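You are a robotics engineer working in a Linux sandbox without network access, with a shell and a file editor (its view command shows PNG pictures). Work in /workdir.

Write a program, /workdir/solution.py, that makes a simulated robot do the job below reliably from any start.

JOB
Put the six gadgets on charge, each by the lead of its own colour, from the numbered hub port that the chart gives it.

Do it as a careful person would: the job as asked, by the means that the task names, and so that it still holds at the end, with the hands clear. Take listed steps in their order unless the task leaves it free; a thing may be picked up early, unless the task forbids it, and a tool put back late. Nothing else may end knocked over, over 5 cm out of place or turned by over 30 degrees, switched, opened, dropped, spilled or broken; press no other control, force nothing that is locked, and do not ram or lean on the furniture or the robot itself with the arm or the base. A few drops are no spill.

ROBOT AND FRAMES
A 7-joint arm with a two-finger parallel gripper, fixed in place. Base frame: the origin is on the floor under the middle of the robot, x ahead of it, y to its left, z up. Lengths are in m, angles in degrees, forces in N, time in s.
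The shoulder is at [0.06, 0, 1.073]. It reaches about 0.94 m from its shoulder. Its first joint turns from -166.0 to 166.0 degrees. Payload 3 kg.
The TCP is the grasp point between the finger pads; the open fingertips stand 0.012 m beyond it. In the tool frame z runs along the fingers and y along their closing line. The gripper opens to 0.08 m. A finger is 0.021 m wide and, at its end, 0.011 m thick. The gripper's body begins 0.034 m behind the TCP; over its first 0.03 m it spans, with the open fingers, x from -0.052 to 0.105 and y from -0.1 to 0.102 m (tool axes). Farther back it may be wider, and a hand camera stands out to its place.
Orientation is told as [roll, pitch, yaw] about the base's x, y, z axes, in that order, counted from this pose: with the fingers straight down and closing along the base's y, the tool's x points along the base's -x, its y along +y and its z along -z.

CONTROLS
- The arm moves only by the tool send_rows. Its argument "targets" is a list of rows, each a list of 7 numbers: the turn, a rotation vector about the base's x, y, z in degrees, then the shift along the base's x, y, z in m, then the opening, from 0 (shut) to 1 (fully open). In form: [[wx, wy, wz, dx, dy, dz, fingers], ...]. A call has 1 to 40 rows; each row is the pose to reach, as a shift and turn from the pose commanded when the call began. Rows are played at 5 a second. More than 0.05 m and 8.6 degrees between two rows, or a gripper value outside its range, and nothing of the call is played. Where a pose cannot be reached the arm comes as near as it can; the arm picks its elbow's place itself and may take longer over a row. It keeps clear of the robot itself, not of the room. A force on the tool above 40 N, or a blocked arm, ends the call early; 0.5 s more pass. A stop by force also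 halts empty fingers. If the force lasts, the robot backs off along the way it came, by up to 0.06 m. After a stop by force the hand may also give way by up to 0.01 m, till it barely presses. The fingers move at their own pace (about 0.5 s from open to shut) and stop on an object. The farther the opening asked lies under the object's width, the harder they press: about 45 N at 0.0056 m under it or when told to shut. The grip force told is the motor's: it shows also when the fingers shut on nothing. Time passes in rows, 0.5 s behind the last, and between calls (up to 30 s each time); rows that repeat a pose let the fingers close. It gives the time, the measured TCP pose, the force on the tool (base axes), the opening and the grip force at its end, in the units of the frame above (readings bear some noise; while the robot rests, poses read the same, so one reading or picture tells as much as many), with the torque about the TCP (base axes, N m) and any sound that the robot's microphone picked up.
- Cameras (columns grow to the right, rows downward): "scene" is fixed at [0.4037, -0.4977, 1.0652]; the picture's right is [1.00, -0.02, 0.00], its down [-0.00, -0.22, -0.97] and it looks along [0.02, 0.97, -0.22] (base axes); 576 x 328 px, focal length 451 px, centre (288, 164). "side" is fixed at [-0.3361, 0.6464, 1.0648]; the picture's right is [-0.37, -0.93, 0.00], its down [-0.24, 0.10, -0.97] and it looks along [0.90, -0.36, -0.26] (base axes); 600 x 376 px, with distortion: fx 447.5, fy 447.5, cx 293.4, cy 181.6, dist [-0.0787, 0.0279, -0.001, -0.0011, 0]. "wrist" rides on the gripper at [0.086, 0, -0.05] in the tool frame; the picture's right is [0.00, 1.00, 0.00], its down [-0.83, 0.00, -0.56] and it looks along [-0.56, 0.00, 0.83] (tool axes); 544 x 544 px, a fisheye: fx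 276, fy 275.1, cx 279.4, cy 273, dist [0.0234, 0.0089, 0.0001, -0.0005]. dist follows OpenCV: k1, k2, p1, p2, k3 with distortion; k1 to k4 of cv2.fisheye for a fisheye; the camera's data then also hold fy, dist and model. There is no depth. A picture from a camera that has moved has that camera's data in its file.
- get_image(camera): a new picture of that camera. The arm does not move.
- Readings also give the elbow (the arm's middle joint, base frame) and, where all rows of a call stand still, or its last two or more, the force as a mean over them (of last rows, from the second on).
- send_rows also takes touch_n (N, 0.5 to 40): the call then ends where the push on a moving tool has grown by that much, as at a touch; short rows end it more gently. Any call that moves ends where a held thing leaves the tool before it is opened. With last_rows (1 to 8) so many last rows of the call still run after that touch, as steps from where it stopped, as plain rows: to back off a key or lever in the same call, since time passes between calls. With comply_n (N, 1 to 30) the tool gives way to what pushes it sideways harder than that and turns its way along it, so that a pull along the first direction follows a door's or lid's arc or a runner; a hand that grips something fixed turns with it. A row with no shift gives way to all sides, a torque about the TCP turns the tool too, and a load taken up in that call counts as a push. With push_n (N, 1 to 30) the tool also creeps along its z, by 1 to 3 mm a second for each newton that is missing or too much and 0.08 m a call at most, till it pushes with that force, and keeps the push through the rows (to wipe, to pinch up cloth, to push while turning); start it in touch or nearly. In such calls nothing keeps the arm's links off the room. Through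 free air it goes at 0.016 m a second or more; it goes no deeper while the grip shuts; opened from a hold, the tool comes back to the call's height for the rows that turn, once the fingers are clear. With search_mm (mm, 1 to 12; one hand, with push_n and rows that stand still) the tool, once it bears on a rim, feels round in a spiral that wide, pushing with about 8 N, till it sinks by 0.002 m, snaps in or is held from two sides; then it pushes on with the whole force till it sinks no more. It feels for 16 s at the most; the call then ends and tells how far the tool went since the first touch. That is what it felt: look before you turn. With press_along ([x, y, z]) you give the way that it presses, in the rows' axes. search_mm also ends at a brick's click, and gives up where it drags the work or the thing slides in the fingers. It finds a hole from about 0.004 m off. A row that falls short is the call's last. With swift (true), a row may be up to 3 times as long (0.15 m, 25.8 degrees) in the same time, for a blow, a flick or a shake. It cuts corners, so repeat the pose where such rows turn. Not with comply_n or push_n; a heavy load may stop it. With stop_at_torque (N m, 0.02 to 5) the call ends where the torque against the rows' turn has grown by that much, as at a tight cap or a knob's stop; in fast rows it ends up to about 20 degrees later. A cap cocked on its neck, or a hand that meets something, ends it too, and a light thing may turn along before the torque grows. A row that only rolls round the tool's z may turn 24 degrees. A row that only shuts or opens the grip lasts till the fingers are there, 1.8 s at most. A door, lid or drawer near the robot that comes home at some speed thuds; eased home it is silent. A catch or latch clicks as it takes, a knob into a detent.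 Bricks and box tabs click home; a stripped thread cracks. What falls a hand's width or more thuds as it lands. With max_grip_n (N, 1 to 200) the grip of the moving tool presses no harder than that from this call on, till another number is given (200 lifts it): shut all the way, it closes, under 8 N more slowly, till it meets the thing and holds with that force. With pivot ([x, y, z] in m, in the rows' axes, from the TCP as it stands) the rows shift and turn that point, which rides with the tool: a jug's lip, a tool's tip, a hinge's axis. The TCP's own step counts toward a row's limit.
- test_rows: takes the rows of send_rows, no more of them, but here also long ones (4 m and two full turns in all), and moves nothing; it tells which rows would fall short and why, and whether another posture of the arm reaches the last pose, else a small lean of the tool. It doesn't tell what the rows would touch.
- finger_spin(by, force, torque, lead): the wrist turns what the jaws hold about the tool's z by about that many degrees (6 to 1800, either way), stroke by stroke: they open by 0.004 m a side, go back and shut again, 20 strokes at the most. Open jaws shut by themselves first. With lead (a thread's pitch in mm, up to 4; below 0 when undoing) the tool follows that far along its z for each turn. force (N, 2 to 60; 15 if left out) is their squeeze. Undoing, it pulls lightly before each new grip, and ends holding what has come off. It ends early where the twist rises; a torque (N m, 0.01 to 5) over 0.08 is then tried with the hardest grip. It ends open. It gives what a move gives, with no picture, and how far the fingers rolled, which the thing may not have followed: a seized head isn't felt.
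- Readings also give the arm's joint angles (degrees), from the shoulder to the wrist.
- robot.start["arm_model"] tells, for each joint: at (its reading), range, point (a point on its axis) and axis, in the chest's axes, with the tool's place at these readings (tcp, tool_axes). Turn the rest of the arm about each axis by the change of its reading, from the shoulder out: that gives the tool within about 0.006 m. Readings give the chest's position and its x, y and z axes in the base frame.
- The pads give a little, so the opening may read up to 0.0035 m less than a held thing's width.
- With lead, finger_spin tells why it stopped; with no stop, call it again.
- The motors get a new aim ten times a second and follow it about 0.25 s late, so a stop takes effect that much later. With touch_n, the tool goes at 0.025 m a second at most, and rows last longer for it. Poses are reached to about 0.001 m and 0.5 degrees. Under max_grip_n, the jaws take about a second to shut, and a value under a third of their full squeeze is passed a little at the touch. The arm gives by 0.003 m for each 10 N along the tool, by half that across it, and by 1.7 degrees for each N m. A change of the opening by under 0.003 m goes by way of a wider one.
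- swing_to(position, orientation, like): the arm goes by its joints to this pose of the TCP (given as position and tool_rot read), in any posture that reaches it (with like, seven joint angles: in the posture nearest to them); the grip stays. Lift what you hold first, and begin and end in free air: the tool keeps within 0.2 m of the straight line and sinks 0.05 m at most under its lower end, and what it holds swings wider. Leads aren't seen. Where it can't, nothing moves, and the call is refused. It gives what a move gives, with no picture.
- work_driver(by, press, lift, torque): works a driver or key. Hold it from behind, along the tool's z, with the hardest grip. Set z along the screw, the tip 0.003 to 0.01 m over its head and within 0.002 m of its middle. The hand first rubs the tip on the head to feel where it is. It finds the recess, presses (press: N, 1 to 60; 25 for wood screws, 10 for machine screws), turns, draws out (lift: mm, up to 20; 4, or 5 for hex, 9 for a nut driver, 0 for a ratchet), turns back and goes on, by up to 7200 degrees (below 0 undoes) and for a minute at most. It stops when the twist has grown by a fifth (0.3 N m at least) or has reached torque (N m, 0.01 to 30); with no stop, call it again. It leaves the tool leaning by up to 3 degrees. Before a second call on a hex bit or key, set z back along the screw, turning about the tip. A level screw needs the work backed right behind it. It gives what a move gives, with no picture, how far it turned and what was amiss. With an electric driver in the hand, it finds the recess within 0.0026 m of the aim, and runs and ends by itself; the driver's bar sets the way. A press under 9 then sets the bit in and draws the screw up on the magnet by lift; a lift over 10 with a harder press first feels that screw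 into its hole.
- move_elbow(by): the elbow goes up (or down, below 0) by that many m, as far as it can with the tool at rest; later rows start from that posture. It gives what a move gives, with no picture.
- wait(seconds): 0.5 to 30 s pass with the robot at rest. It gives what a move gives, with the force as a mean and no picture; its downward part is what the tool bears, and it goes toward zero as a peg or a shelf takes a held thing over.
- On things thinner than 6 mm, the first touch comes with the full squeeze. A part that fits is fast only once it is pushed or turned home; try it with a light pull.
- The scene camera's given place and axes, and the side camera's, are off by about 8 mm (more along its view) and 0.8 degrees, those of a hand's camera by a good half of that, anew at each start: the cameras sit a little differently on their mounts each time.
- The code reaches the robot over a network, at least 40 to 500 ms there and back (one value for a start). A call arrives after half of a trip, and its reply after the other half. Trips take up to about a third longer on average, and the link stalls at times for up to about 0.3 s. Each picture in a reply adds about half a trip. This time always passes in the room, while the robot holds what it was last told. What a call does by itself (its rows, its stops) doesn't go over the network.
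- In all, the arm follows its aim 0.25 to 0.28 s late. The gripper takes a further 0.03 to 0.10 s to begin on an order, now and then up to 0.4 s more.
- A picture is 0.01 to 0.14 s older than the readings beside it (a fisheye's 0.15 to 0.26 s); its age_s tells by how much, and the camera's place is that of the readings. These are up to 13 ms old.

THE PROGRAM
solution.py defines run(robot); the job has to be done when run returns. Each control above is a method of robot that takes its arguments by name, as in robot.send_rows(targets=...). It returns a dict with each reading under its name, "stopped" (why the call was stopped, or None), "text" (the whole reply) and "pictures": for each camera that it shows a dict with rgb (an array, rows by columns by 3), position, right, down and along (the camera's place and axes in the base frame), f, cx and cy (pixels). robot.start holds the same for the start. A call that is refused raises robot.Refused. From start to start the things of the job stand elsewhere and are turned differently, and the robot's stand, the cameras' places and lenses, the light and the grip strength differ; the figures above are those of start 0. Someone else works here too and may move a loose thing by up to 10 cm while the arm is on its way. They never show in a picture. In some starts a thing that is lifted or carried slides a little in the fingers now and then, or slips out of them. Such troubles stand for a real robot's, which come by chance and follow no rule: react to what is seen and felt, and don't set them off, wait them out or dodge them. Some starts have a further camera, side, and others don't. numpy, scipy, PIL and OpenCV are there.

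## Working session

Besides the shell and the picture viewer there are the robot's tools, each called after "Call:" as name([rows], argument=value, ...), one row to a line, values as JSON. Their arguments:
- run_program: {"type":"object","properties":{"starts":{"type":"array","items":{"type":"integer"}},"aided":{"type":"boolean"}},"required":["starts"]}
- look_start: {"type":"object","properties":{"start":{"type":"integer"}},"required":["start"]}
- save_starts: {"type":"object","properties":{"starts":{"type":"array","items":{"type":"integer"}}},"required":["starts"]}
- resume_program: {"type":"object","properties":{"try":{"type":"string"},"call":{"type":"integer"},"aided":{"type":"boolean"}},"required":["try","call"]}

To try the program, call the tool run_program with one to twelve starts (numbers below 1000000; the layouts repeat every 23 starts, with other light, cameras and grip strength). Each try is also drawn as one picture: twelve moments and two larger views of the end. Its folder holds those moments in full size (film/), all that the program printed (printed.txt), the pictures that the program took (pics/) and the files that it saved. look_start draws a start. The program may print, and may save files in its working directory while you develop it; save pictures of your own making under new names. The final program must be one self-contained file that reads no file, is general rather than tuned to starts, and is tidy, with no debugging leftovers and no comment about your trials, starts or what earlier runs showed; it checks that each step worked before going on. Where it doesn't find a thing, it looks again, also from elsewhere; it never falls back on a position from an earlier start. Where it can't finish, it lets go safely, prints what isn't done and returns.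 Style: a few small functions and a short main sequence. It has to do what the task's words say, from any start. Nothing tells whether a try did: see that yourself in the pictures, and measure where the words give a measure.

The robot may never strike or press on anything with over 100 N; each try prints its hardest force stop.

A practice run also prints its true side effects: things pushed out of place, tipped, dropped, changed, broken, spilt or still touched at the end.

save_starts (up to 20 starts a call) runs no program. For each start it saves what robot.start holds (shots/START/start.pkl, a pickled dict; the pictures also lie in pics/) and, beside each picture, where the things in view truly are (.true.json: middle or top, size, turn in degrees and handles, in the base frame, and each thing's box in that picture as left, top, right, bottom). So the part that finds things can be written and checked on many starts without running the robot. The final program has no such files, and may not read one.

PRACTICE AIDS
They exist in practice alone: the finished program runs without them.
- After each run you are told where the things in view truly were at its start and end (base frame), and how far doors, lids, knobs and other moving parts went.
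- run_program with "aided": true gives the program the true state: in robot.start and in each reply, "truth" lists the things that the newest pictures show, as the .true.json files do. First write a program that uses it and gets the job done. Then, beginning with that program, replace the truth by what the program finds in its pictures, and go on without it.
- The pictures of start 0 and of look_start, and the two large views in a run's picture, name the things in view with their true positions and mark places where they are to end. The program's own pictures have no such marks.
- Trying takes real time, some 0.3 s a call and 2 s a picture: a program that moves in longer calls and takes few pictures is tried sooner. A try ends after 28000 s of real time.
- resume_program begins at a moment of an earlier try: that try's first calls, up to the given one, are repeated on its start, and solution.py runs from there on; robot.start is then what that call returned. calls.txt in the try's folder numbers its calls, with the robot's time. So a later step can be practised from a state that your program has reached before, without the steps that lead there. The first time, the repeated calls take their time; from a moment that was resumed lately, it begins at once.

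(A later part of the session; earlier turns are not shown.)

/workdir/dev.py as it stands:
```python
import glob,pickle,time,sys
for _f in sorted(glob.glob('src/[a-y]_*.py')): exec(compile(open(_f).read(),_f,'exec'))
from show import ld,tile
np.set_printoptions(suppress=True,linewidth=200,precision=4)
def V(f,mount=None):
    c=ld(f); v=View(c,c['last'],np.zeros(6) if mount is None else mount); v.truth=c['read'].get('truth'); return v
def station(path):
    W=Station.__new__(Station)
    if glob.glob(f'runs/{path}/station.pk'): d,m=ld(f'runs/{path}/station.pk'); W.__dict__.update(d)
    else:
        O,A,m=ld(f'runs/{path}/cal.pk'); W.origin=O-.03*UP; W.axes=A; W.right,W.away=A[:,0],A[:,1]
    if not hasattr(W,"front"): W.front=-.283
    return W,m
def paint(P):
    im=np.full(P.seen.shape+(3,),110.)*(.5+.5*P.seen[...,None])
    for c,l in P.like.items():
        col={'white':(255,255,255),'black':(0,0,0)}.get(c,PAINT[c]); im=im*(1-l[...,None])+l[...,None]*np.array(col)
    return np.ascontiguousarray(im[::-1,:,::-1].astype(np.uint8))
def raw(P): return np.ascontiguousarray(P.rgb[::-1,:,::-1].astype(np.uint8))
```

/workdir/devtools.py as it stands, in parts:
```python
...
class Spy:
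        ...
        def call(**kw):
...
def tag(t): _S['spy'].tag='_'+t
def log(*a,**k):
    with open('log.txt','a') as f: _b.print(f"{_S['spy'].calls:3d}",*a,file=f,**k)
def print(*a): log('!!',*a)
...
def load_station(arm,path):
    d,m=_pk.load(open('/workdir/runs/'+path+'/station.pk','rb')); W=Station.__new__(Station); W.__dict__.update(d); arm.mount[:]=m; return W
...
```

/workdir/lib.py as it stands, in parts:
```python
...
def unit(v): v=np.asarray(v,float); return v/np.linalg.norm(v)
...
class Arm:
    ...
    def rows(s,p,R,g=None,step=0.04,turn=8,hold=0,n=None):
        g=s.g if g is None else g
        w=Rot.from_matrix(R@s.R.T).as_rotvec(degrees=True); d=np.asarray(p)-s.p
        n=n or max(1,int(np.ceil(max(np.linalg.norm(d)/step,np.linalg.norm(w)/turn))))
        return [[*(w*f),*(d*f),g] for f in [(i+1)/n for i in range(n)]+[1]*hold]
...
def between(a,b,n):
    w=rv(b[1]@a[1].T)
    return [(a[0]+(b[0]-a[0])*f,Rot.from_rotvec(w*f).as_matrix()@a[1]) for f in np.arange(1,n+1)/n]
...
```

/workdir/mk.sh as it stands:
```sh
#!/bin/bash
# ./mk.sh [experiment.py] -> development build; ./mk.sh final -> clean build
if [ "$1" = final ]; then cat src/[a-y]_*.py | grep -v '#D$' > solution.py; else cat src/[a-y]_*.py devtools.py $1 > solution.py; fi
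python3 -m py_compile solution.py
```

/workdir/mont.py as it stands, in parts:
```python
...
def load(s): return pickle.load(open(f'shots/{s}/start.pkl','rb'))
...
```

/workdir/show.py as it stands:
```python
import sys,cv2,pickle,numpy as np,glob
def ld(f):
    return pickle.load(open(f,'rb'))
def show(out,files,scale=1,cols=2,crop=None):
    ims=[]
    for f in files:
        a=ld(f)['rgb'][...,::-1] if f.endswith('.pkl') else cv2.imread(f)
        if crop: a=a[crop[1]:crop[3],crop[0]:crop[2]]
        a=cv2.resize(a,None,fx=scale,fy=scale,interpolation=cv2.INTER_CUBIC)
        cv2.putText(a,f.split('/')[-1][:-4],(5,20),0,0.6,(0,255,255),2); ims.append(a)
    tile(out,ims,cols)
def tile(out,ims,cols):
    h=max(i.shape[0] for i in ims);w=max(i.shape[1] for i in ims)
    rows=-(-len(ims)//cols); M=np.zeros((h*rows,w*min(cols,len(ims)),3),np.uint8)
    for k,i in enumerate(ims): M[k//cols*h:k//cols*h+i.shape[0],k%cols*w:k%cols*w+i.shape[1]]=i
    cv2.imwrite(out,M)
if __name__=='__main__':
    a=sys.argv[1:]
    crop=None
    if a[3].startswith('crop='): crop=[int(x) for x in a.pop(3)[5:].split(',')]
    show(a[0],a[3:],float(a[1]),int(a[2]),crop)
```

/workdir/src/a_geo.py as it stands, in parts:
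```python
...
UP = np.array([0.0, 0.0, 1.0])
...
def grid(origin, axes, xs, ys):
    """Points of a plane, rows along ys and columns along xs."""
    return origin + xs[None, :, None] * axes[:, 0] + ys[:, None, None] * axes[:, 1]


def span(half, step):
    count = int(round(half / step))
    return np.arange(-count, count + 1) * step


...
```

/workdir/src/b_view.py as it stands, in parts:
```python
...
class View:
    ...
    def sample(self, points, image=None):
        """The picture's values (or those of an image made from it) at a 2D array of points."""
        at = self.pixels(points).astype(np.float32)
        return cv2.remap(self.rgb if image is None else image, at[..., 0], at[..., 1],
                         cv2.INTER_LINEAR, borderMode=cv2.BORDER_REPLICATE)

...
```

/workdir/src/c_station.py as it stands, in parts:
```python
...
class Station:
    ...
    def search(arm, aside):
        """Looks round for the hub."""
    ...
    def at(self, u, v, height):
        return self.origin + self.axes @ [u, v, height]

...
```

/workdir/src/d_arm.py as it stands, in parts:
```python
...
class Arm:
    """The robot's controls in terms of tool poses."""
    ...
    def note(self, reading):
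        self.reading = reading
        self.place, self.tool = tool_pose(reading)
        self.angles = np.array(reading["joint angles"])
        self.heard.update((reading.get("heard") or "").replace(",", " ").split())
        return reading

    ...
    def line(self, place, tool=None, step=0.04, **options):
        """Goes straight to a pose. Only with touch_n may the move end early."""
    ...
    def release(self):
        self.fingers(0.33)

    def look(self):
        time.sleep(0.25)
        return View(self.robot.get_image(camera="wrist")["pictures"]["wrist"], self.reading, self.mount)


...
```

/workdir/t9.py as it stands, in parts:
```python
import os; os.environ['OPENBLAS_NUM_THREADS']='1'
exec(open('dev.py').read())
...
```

View /workdir/v/a.png

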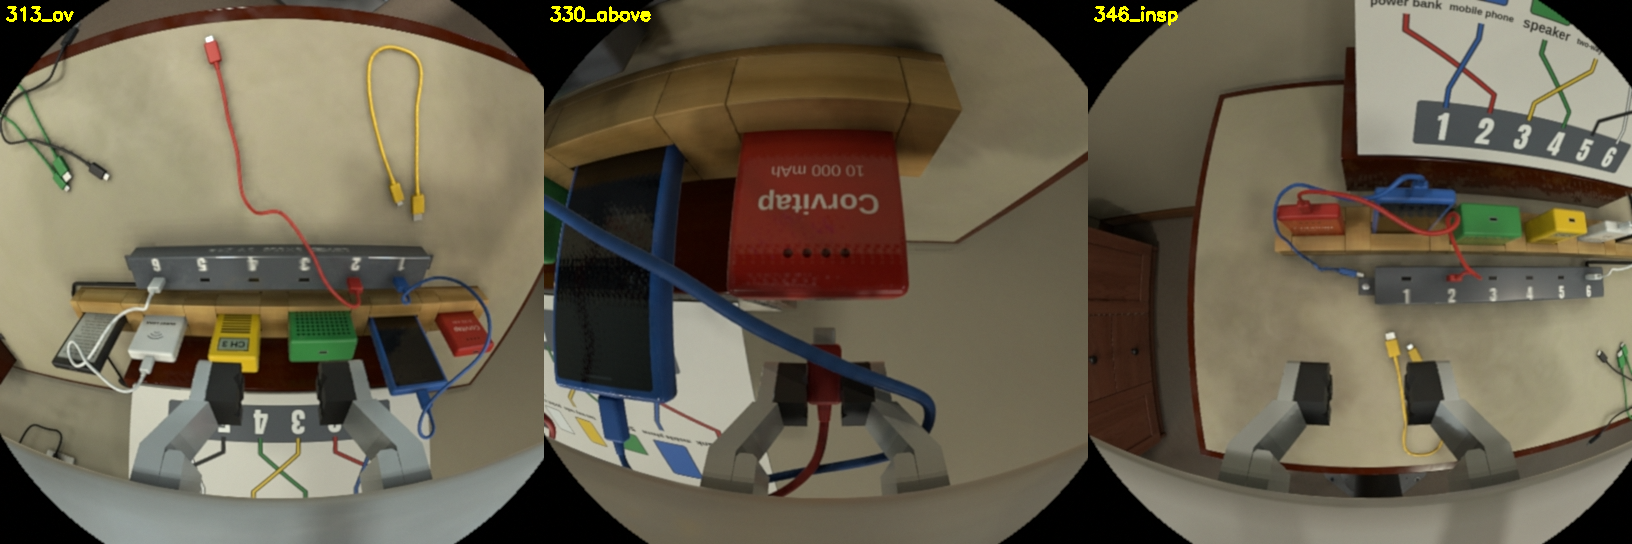

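```bash
cd /workdir; cat > t11.py <<'EOF'
import re,glob,pickle,sys,collections
tot=collections.Counter()
for f in sorted(glob.glob(sys.argv[1]+'/log.txt')):
    r=f[:-8]; 
    try: g=pickle.load(open(sorted(glob.glob(r+'/*_above.pkl'))[0],'rb'))['last']['finger_force']
    except Exception: continue
    seqs=[];cur=None
    for l in open(f):
        if '==' in l: cur=[l.split()[3][0]]; seqs.append(cur)
        m=re.search(r'\d+ +(above|push|search) \[\s*(\S+)\s+(\S+)\s+(\S+?)\s*\] (snap)?',l)
        if m and cur: cur.append('|' if m[1]=='above' else f"{m[1][0]}{float(m[4]):.0f}{'*' if m[5] else ''}")
    seqs=[s for s in seqs if len(s)>1]
    k=['direct' if len(s)==3 and '*' in s[-1] else 'search' if len(s)==4 and '*' in s[-1] else 'late' if '*' in s[-1] else 'fail' for s in seqs]
    for x in k: tot[('weak' if g<25 else 'strong',x)]+=1
    print(r[5:],g,'D',k.count('direct'),'S',k.count('search'),[''.join(s[:2])+' '.join(s[2:]) for s,x in zip(seqs,k) if x in('late','fail')])
print(sorted(tot.items()))
EOF
python3 t11.py 'runs/02[256]_*'; cat exp.py | head -40
```

```text
022_start27 24.6 D 6 S 3 ['g|p-3 s-3 | p-10*', 'h|p-0 s-7 p-11*', 'g|p-1 s-2 | p-8*']
022_start30 36.3 D 10 S 2 []
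022_start32 38.8 D 10 S 2 []
022_start34 24.0 D 11 S 0 ['g|p4 s0 p-4*']
022_start35 36.6 D 5 S 8 ['g|p-1 s-1 | p-8 p-8', 'g|p2 s2 | p2 s2 | p-4*']
022_start37 36.6 D 6 S 4 ['g|p-2 s-3 | p-9*', 'h|p-2 s-4 | p-4 s-13*']
022_start38 26.1 D 8 S 2 ['h|p1 s-0 | p1 s-0 | p-1 s-9*']
022_start40 33.2 D 10 S 1 ['g|p-3 s-3 | p-10*']
022_start41 26.0 D 8 S 3 ['g|p2 s2 | p2 s1 | p-5*']
025_start11011 30.9 D 7 S 5 []
025_start8008 37.9 D 9 S 3 []
025_start9009 26.3 D 9 S 2 ['g|p-3 s-3 | p-3 s-3 | p-3 s-3', 'g|p-2 s-2 | p-8*']
026_start101 27.8 D 7 S 4 ['g|p-1 s-5 p-8*']
026_start102 28.4 D 12 S 0 []
026_start103 28.2 D 10 S 2 []
026_start104 29.5 D 7 S 4 ['g|p-2 s-3 | p-3 s-2 | p-9*']
026_start105 26.8 D 9 S 3 []
026_start106 22.9 D 12 S 2 ['g|p-7 | p-7 | p-6 s-6']
026_start107 22.0 D 9 S 3 []
026_start108 20.6 D 12 S 1 []
026_start109 38.0 D 12 S 0 []
026_start110 38.8 D 11 S 1 []
026_start111 21.2 D 6 S 3 ['h|p-1 s-5 p-12', 'h|p-5 s-7 | p-7 | p-7', 'h|p-9 | p-14 p-14 p-14*', 'h|p2 s-14 p-14', 'h|p-1 s-3 | p-4 s-9 p-10 | p-4 s-12 p-12']
026_start112 39.0 D 12 S 0 []
[(('strong', 'direct'), 162), (('strong', 'fail'), 2), (('strong', 'late'), 9), (('strong', 'search'), 46), (('weak', 'direct'), 56), (('weak', 'fail'), 5), (('weak', 'late'), 5), (('weak', 'search'), 12)]
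def experiment(robot):
    arm=Arm(robot); W=Station(arm); keep(arm,W)
    log('sock',round(DEBUG['sock'],2),'chart',round(DEBUG['chart'],2),'like',DEBUG['like'][-3:],'err',np.percentile(np.abs(DEBUG['err']),[50,90]).round(2),len(DEBUG['seen']))
    S=np.array([W.local(W.sockets[c]) for c in ('red','blue','green','yellow','white','black')])*1000-[[-262.5,65,108],[-157.5,65,153],[-52.5,65,88],[52.5,65,108],[157.5,65,103],[262.5,65,138]]
    log('sockets off',np.abs(S).max(0).round(1),'origin',W.origin.round(3))
    P=overview(arm,W)
    log('plugs',{c:[f"{p.width*1000:.0f}/{p.score:.2f}" for p in P.plugs(c)] for c in PAINT})
```

```bash
cd /workdir; cat > exp.py <<'EOF'
def experiment(robot):
    arm=Arm(robot); W=load_station(arm,'026_start111'); W.bias=collections.defaultdict(lambda: np.zeros(3)); arm.grip=0
    hole=W.ports[0]; log('hole',hole, arm.reading['finger_force'])
    def T():
        arm.look(); t=min([t for t in robot.truth if 'hub plug' in t['name']],key=lambda t:np.linalg.norm(np.array(t['centre'])-hole)); return ((np.array(t['centre'])-hole)@W.axes*1000).round(1),t['tilt']
    p0=arm.place.copy(); tool=arm.tool.copy()
    def down(n,step):
        out=[]
        for k in range(n):
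            r=arm.note(robot.send_rows(targets=[[0,0,0,0,0,-step,0]]*3)); out.append(f"{(arm.place[2]-p0[2])*1000:.1f}:{r['ft_force'][2]:.1f}{'*' if r.get('heard') else ''}")
            if r.get('heard') or r['ft_force'][2]>30: break
        log(' '.join(out)); log(T())
    log(T())
    arm.line(p0+0.006*W.away-0.004*UP,tool); down(14,.001)
    arm.line(arm.place+0.012*UP,tool); log(T())
    for dv in (-0.001,0.0,-0.002,0.001):
        c=T()[0]/1000; arm.line(arm.place+W.axes@[-c[0],dv-c[1],0.018-c[2]],tool); log('dv',dv,T()); p0=arm.place.copy()
        r=arm.rows(between((arm.place,tool),(arm.place-.006*UP,tool),6),touch_n=3); log(r['stopped'],(arm.place-p0)[2],r['ft_force'])
        down(10,.001)
        if arm.heard['snap']: break
        arm.line(arm.place+0.012*UP,tool)
EOF
./mk.sh exp.py
```

```text
(no output)
```

Call:
resume_program(try="026_start111", call=49, aided=true)

```text
start 111: the program ran to its end; ended at 96 s after 18 calls; force stops 0; side effects: charge blue usb is still touched; picture: runs/027_start111/film.png
truly, at the start (base frame, m): charging lead middle [0.524, 0.253, 0.742]; hub plug middle [0.566, 0.353, 0.744], turned -36.0 degrees; gadget plug middle [0.607, 0.322, 0.744], turned -36.0 degrees; charging lead middle [0.359, 0.569, 0.742]; hub plug middle [0.367, 0.671, 0.744], turned -9.0 degrees; gadget plug middle [0.418, 0.662, 0.744], turned -9.0 degrees; charging lead middle [0.719, 0.171, 0.742]; hub plug middle [0.78, 0.262, 0.744], turned -48.0 degrees; gadget plug middle [0.814, 0.222, 0.744], turned -48.0 degrees; charging lead middle [0.318, 0.451, 0.742]; hub plug middle [0.393, 0.529, 0.744], turned -58.0 degrees; gadget plug middle [0.42, 0.485, 0.744], turned -58.0 degrees; charging lead middle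 [0.477, 0.321, 0.742]; hub plug middle [0.49, 0.429, 0.744], turned -21.0 degrees; gadget plug middle [0.538, 0.41, 0.744], turned -21.0 degrees; charging lead middle [0.57, 0.15, 0.742]
truly, at the end (base frame, m): charging lead middle [0.524, 0.253, 0.742]; hub plug middle [0.566, 0.353, 0.744], turned -36.0 degrees; gadget plug middle [0.607, 0.322, 0.744], turned -36.0 degrees; charging lead middle [0.555, 0.527, 0.784]; hub plug middle [0.529, 0.578, 0.788], turned 135.0 degrees; gadget plug middle [0.463, 0.45, 0.746], turned 142.0 degrees; charging lead middle [0.719, 0.171, 0.742]; hub plug middle [0.78, 0.262, 0.744], turned -48.0 degrees; gadget plug middle [0.814, 0.222, 0.744], turned -48.0 degrees; charging lead middle [0.318, 0.451, 0.742]; hub plug middle [0.393, 0.529, 0.744], turned -58.0 degrees; gadget plug middle [0.42, 0.485, 0.744], turned -58.0 degrees; charging lead middle [0.477, 0.321, 0.742]; hub plug middle [0.49, 0.429, 0.744], turned -21.0 degrees; gadget plug middle [0.538, 0.41, 0.744], turned -21.0 degrees; charging lead middle [0.57, 0.15, 0.742]
```

```bash
cd /workdir; cat runs/027_start111/log.txt | cut -c1-400
```

```text
  0 hole [0.5239 0.5721 0.7719] 21.2
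  1 (array([ 0.1,  1.4, 21.1]), 1)
 16 -4.2:-0.4 -5.3:-0.2 -6.4:0.9 -6.7:1.8 -6.8:4.4 -6.8:6.6 -6.9:8.0 -6.9:9.8 -6.9:12.8 -6.9:13.5 -7.0:15.3 -7.0:15.6 -7.1:17.5 -7.2:19.0
 17 (array([-0.6,  7.8, 14.1]), 1)
 18 Traceback (most recent call last):
  File "solution.py", line 1235, in run
    try: globals().get('experiment',_run)(Spy(robot))
         ~~~~~~~~~~~~~~~~~~~~~~~~~~~~~~~~^^^^^^^^^^^^
  File "solution.py", line 1253, in experiment
    arm.line(arm.place+0.012*UP,tool); log(T())
    ~~~~~~~~^^^^^^^^^^^^^^^^^^^^^^^^^
  File "solution.py", line 571, in line
    self.confirm(goal)
    ~~~~~~~~~~~~^^^^^^
  File "solution.py", line 578, in confirm
    raise Trouble("the arm fell short")
<run_path>.Trouble: the arm fell short

 18 END t 96.2
```

```bash
cd /workdir; cat > t12.py <<'EOF'
import re,glob,sys,numpy as np
for f in sorted(glob.glob(sys.argv[1]+'/log.txt')):
    out=[];first=False
    for l in open(f):
        if '==' in l: first=True; e=l.split()[3][0]
        m=re.search(r'above \[\s*(\S+)\s+(\S+)\s+(\S+?)\s*\].*\| \[\s*(\S+)\s+(\S+)\s+(\S+?)\s*\] yaw \S+ tilt (\d+)',l)
        if m and first: first=False; out.append(f"{e}{float(m[6])-float(m[3])-16:.0f}")
    print(f[5:-8],' '.join(out))
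EOF
python3 t12.py 'runs/02[56]_*'; awk '$1>=294 && $1<=327' runs/026_start111/log.txt | cut -c1-200; R=runs/026_start111; python3 show.py v/a.png 2 4 crop=180,250,380,450 $R/050_above.pkl $R/3[12]?_above.pkl $R/489_above.pkl $R/766_above.pkl $R/03?_pre.pkl $R/30?_pre.pkl $R/47?_pre.pkl $R/75?_pre.pkl
```

```text
025_start11011 h3 g-2 h2 g-0 h-0 g-1 h1 g-3 h1 g-3
025_start8008 h-2 g-0 h-0 g-6 h0 g2 h-3 g2 h1 g-3
025_start9009 h-0 g-0 h0 g-2 h-3 g-2 h-2 g0 g-1 h-1 g-3
026_start101 h0 g-2 h-0 g-3 h-1 g-1 h0 g-4 h-0 g0
026_start102 h-1 g-0 h-1 g0 h-1 g1 h-2 g-4 h0 g-2
026_start103 h-1 g1 h0 g-1 h0 g-1 h-0 g0 h0 g1
026_start104 h1 g-1 h-2 g0 h-2 g-0 h1 g-0 h0 g0
026_start105 h0 g-2 h1 g0 h1 g-3 h-0 g-2 h1 g1
026_start106 h-2 g-2 h-1 g1 h0 g1 h0 g1 g-0 g-0 g-2 h-4 g-0
026_start107 h1 g-1 h-1 g0 h0 g-2 h-0 g1 h-2 g-2
026_start108 h1 g-0 h-2 g-0 h-0 g-2 h0 g-0 g-0 h1 g1
026_start109 h1 g-2 h2 g-2 h1 g-1 h1 g-3 h0 g-1
026_start110 h2 g-2 h1 g-1 h2 g-2 h-0 g-1 h-1 g-2
026_start111 h-1 h2 h-6 g-0 h-3 g-2 h-2 g1 h-6 h-0 h-1 g-1
026_start112 h0 g-0 h1 g0 h2 g-2 h1 g0 h1 g-1
294 == green hub 1 t 503.0
294   see ['(253,-42) d1 w15 s0.76', '(304,-47) d-7 w11 s0.74']
298     pair [['(252,-44) d3 w15 s0.86'], ['(250,-43) d3 w15 s0.86']]
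298   plug (251,-46) d3 w15 s0.85 lift 2.6 clutter 0.16 | [-0.  9. -4.] yaw 3 tilt 90
307     press (0.0157, 2.3) 0.7 [0.3, 0.3, 2.5] | [-0.  9. -4.] yaw 3 tilt 90
308    took lean 45 skew 0 above 0.7 w 0.015
318     above [-0.6 -0.8  7.5]  0.0151 | [-0.  1. 18.] yaw -1 tilt 2
319     push [-0.6  0.3 -6.6] snap 0.015
327 == green gadget 2 t 556.5
327   see ['(115,-143) d-177 w8 s0.78']
```

View /workdir/v/a.png

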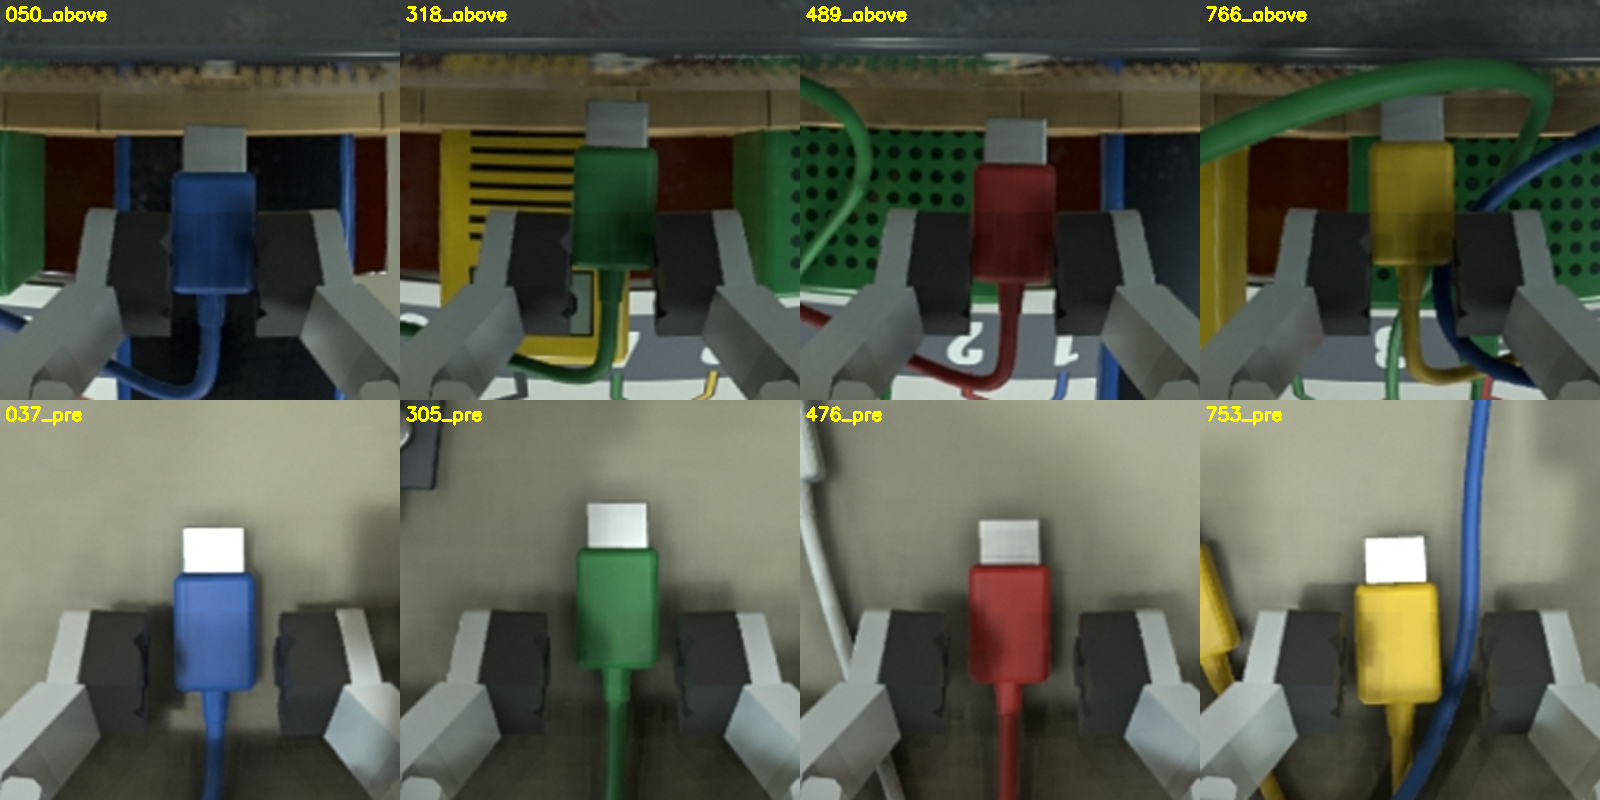

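```bash
cd /workdir; cat > exp.py <<'EOF'
def experiment(robot):
    arm=Arm(robot); W=load_station(arm,'026_start111'); W.bias=collections.defaultdict(lambda: np.zeros(3)); arm.grip=0
    hole=W.ports[0] if arm.reading['grip_width']>.014 else W.sockets['green']
    def T():
        arm.look(); t=min([t for t in robot.truth if ' plug' in t['name']],key=lambda t:np.linalg.norm(np.array(t['centre'])-hole)); return ((np.array(t['centre'])-hole)@W.axes*1000).round(1),t['tilt']
    tool=arm.tool.copy(); p0=arm.place.copy()
    def down(n,step):
        out=[]
        for k in range(n):
            r=arm.note(robot.send_rows(targets=[[0,0,0,0,0,-step,0]]*3)); out.append(f"{(arm.place[2]-p0[2])*1000:.1f}:{r['ft_force'][2]:.1f}{'*' if r.get('heard') else ''}")
            if r.get('heard') or r['ft_force'][2]>22: break
        log(' '.join(out)); log(T())
        if not arm.heard['snap']: arm.note(robot.send_rows(targets=[[0,0,0,0,0,(k+1)*step+.003,0]]*2))
    for dv in (0.0,-0.001,0.001,-0.002):
        c=T()[0]/1000; arm.line(arm.place+W.axes@[-c[0],dv-c[1],-0.004],tool); log('dv',dv,T())
        down(26,.001)
        if arm.heard['snap']: break
    arm.note(robot.send_rows(targets=[[0,0,0,0,0,.006,0]]*2)); out=[]
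    for k in range(16):
        r=arm.note(robot.send_rows(targets=[[0,0,0,0,0,.001,0]]*3)); out.append(f"{(arm.place[2]-p0[2])*1000:.1f}:{r['ft_force'][2]:.1f}{'*' if r.get('heard') else ''}")
    log('pull',' '.join(out))
EOF
./mk.sh exp.py; awk '$1>=347 && $1<=370' runs/026_start111/log.txt | grep above
```

```text
359    took lean 45 skew 0 above 0.4 w 0.0117
364     above [-0.1 -1.3  7.5]  0.0117 | [-0. -0. 23.] yaw -0 tilt 1
```

Call:
resume_program(try="026_start111", call=49, aided=true)

```text
start 111: the program ran to its end; ended at 118 s after 37 calls; force stops 0; side effects: charge blue usb is still touched; picture: runs/028_start111/film.png
truly, at the start (base frame, m): charging lead middle [0.524, 0.253, 0.742]; hub plug middle [0.566, 0.353, 0.744], turned -36.0 degrees; gadget plug middle [0.607, 0.322, 0.744], turned -36.0 degrees; charging lead middle [0.359, 0.569, 0.742]; hub plug middle [0.367, 0.671, 0.744], turned -9.0 degrees; gadget plug middle [0.418, 0.662, 0.744], turned -9.0 degrees; charging lead middle [0.719, 0.171, 0.742]; hub plug middle [0.78, 0.262, 0.744], turned -48.0 degrees; gadget plug middle [0.814, 0.222, 0.744], turned -48.0 degrees; charging lead middle [0.318, 0.451, 0.742]; hub plug middle [0.393, 0.529, 0.744], turned -58.0 degrees; gadget plug middle [0.42, 0.485, 0.744], turned -58.0 degrees; charging lead middle [0.477, 0.321, 0.742]; hub plug middle [0.49, 0.429, 0.744], turned -21.0 degrees; gadget plug middle [0.538, 0.41, 0.744], turned -21.0 degrees; charging lead middle [0.57, 0.15, 0.742]
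truly, at the end (base frame, m): charging lead middle [0.524, 0.253, 0.742]; hub plug middle [0.566, 0.353, 0.744], turned -36.0 degrees; gadget plug middle [0.607, 0.322, 0.744], turned -36.0 degrees; charging lead middle [0.554, 0.526, 0.787]; hub plug middle [0.524, 0.573, 0.795], turned 135.0 degrees; gadget plug middle [0.464, 0.452, 0.746], turned 142.0 degrees; charging lead middle [0.719, 0.171, 0.742]; hub plug middle [0.78, 0.262, 0.744], turned -48.0 degrees; gadget plug middle [0.814, 0.222, 0.744], turned -48.0 degrees; charging lead middle [0.318, 0.451, 0.742]; hub plug middle [0.393, 0.529, 0.744], turned -58.0 degrees; gadget plug middle [0.42, 0.485, 0.744], turned -58.0 degrees; charging lead middle [0.477, 0.321, 0.742]; hub plug middle [0.49, 0.429, 0.744], turned -21.0 degrees; gadget plug middle [0.538, 0.41, 0.744], turned -21.0 degrees; charging lead middle [0.57, 0.15, 0.742]
```

```bash
cd /workdir; cat runs/028_start111/log.txt | cut -c1-400
```

```text
  3 dv 0.0 (array([ 0.1, -0. , 18.1]), 1)
 19 -5.0:-0.4 -4.7:0.0 -6.5:1.1 -7.0:0.6 -8.0:1.9 -8.8:2.9 -8.8:3.4 -9.5:5.5 -9.8:6.2 -9.8:6.1 -10.3:7.8 -10.3:7.0 -11.3:9.3 -11.8:12.3 -11.9:11.2 -15.1:9.2*
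 20 (array([-0.6, -0.7,  6.1]), 1)
 25     HEARD pop
 37 pull -15.0:-6.4 -14.8:-8.3 -13.1:-8.7 -7.3:2.4* -7.3:2.6 -7.3:0.6 -6.5:-0.4 -5.6:-0.1 -4.5:0.1 -3.5:0.1 -2.6:-1.4 -1.8:0.9 -0.9:0.5 0.3:0.1 1.2:-0.4 2.1:0.2
 37 END t 118.3
```

```bash
cd /workdir; cat > cls.py <<'EOF'
import os; os.environ['OPENBLAS_NUM_THREADS']='1'
exec(open('dev.py').read())
import re
# cls.py cols run call...  : flattened close view round the plug chosen in the attempt that starts at that call
run=sys.argv[2]; W,m=station(run); L=open(f'runs/{run}/log.txt').read().split('\n'); ims=[]
for a in map(int,sys.argv[3:]):
    l=next(l for l in L if ' plug (' in l and int(l.split()[0])>=a); n=int(l.split()[0]); u,v=map(int,re.search(r'\((-?\d+),(-?\d+)\)',l).groups())
    f=glob.glob(f'runs/{run}/{n:03d}_*.pkl')[0]
    pts=grid(W.at(u/1000,v/1000,.004),W.axes,span(.075,.0004),span(.075,.0004))
    im=np.ascontiguousarray(V(f,m).sample(pts)[::-1,:,::-1].astype(np.uint8)); cv2.putText(im,str(a),(5,20),0,.6,(0,255,255),2); ims.append(im)
tile('v/a.png',ims,int(sys.argv[1]))
EOF
python3 cls.py 4 026_start111 94 141 190 968 991 1038 1112 1186
```

```text
(no output)
```

View /workdir/v/a.png

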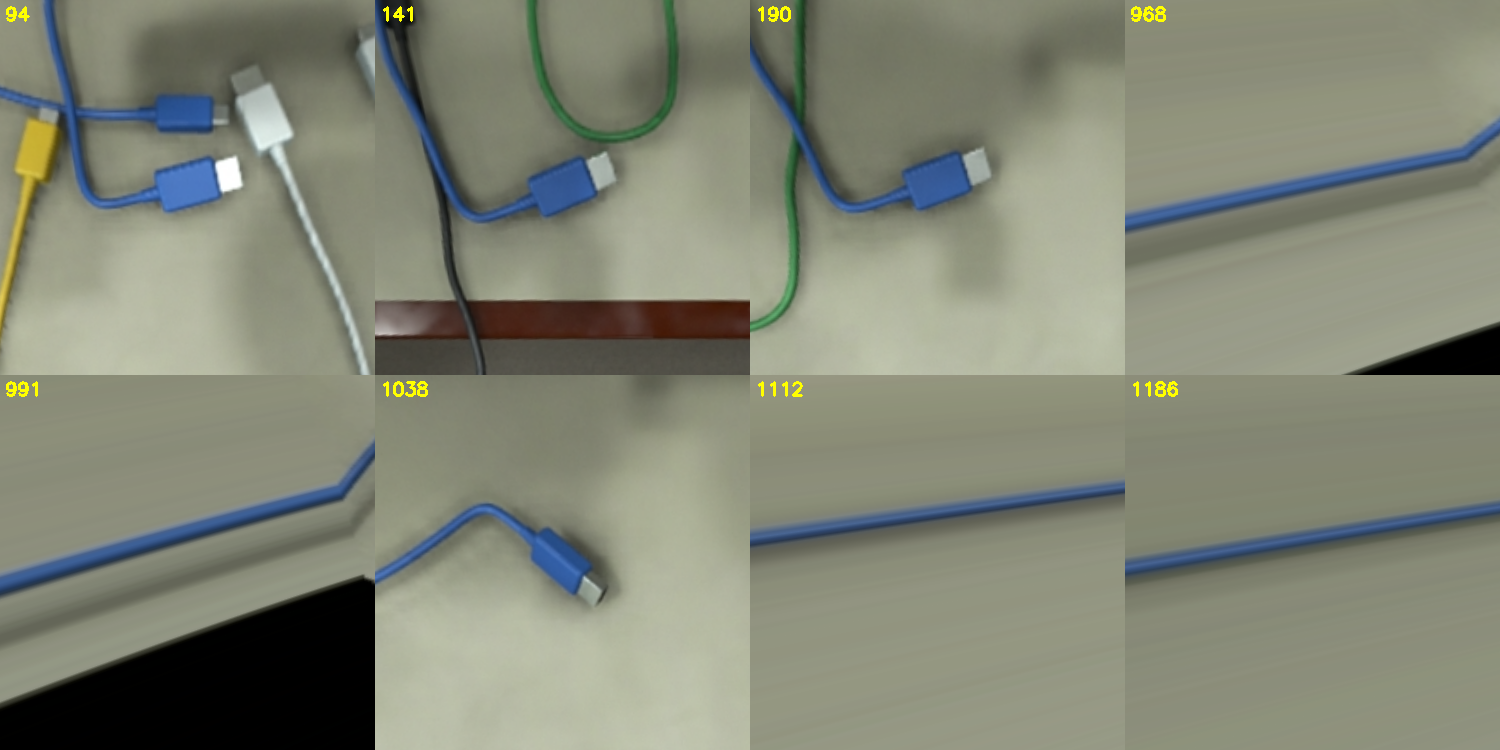

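```bash
cd /workdir; cp -r src src_v2; cat > exp.py <<'EOF'
def experiment(robot):
    arm=Arm(robot); W=load_station(arm,'026_start104'); W.bias=collections.defaultdict(lambda: np.zeros(3)); arm.grip=0
    arm.release(); p0=arm.place.copy(); tag('w'); arm.look()
    back=-arm.tool[:,2]
    for way in (unit(back*.05+UP*.02), back, -W.away, UP):
        r=arm.rows(between((arm.place,arm.tool),(arm.place+.16*way,arm.tool),40),touch_n=2)
        log(way@W.axes,((arm.place-p0)@W.axes*1000).round(),r['stopped'],np.array(r['ft_force'])@W.axes); tag('w'); arm.look()
        if not r['stopped']: break
        arm.line(arm.place-.015*way)
EOF
./mk.sh exp.py
```

```text
(no output)
```

Call:
resume_program(try="026_start104", call=332)

```text
start 104: the program ran to its end; ended at 567 s after 4 calls; force stops 1, the hardest at 40 N; side effects: none; picture: runs/029_start104/film.png
truly, at the start (base frame, m): charging lead middle [0.487, 0.211, 0.742]; hub plug middle [0.551, 0.299, 0.744], turned -50.0 degrees; gadget plug middle [0.584, 0.259, 0.744], turned -50.0 degrees; charging lead middle [0.321, 0.358, 0.742]; hub plug middle [0.321, 0.467, 0.744], turned -14.0 degrees; gadget plug middle [0.372, 0.453, 0.744], turned -14.0 degrees; charging lead middle [0.678, 0.01, 0.742]; hub plug middle [0.681, 0.118, 0.744], turned -16.0 degrees; gadget plug middle [0.73, 0.104, 0.744], turned -15.0 degrees; charging lead middle [0.406, 0.346, 0.742]; hub plug middle [0.45, 0.452, 0.744], turned -32.0 degrees; gadget plug middle [0.487, 0.406, 0.744], turned -33.0 degrees; charging lead middle [0.442, 0.27, 0.742]; hub plug middle [0.496, 0.359, 0.744], turned -43.0 degrees; gadget plug middle [0.533, 0.332, 0.744], turned -49.0 degrees; charging lead middle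 [0.639, 0.137, 0.742]
truly, at the end (base frame, m): charging lead middle [0.587, 0.374, 0.774]; hub plug middle [0.566, 0.46, 0.778], turned 135.0 degrees; gadget plug middle [0.469, 0.299, 0.744], turned -63.0 degrees; charging lead middle [0.505, 0.567, 0.864]; hub plug middle [0.523, 0.503, 0.778], turned 135.0 degrees; gadget plug middle [0.564, 0.554, 0.902], turned -46.0 degrees; charging lead middle [0.705, 0.0, 0.742]; hub plug middle [0.689, 0.106, 0.744], turned -3.0 degrees; gadget plug middle [0.73, 0.104, 0.744], turned -7.0 degrees; charging lead middle [0.403, 0.347, 0.742]; hub plug middle [0.45, 0.452, 0.744], turned -32.0 degrees; gadget plug middle [0.462, 0.419, 0.744], turned -18.0 degrees; charging lead middle [0.75, 0.232, 0.778]; hub plug middle [0.735, 0.29, 0.778], turned 135.0 degrees; gadget plug middle [0.65, 0.228, 0.753], turned 63.0 degrees; charging lead middle [0.622, 0.0, 0.742]
```

```bash
cd /workdir; cat runs/029_start104/log.txt | cut -c1-300; python3 show.py v/a.png 0.9 3 runs/029_start104/*_w.pkl
```

```text
  3 [ 0.0118 -0.5546  0.832 ] [  0. -89. 133.] None [0.1405 0.8487 0.2   ]
  4 END t 567.0
```

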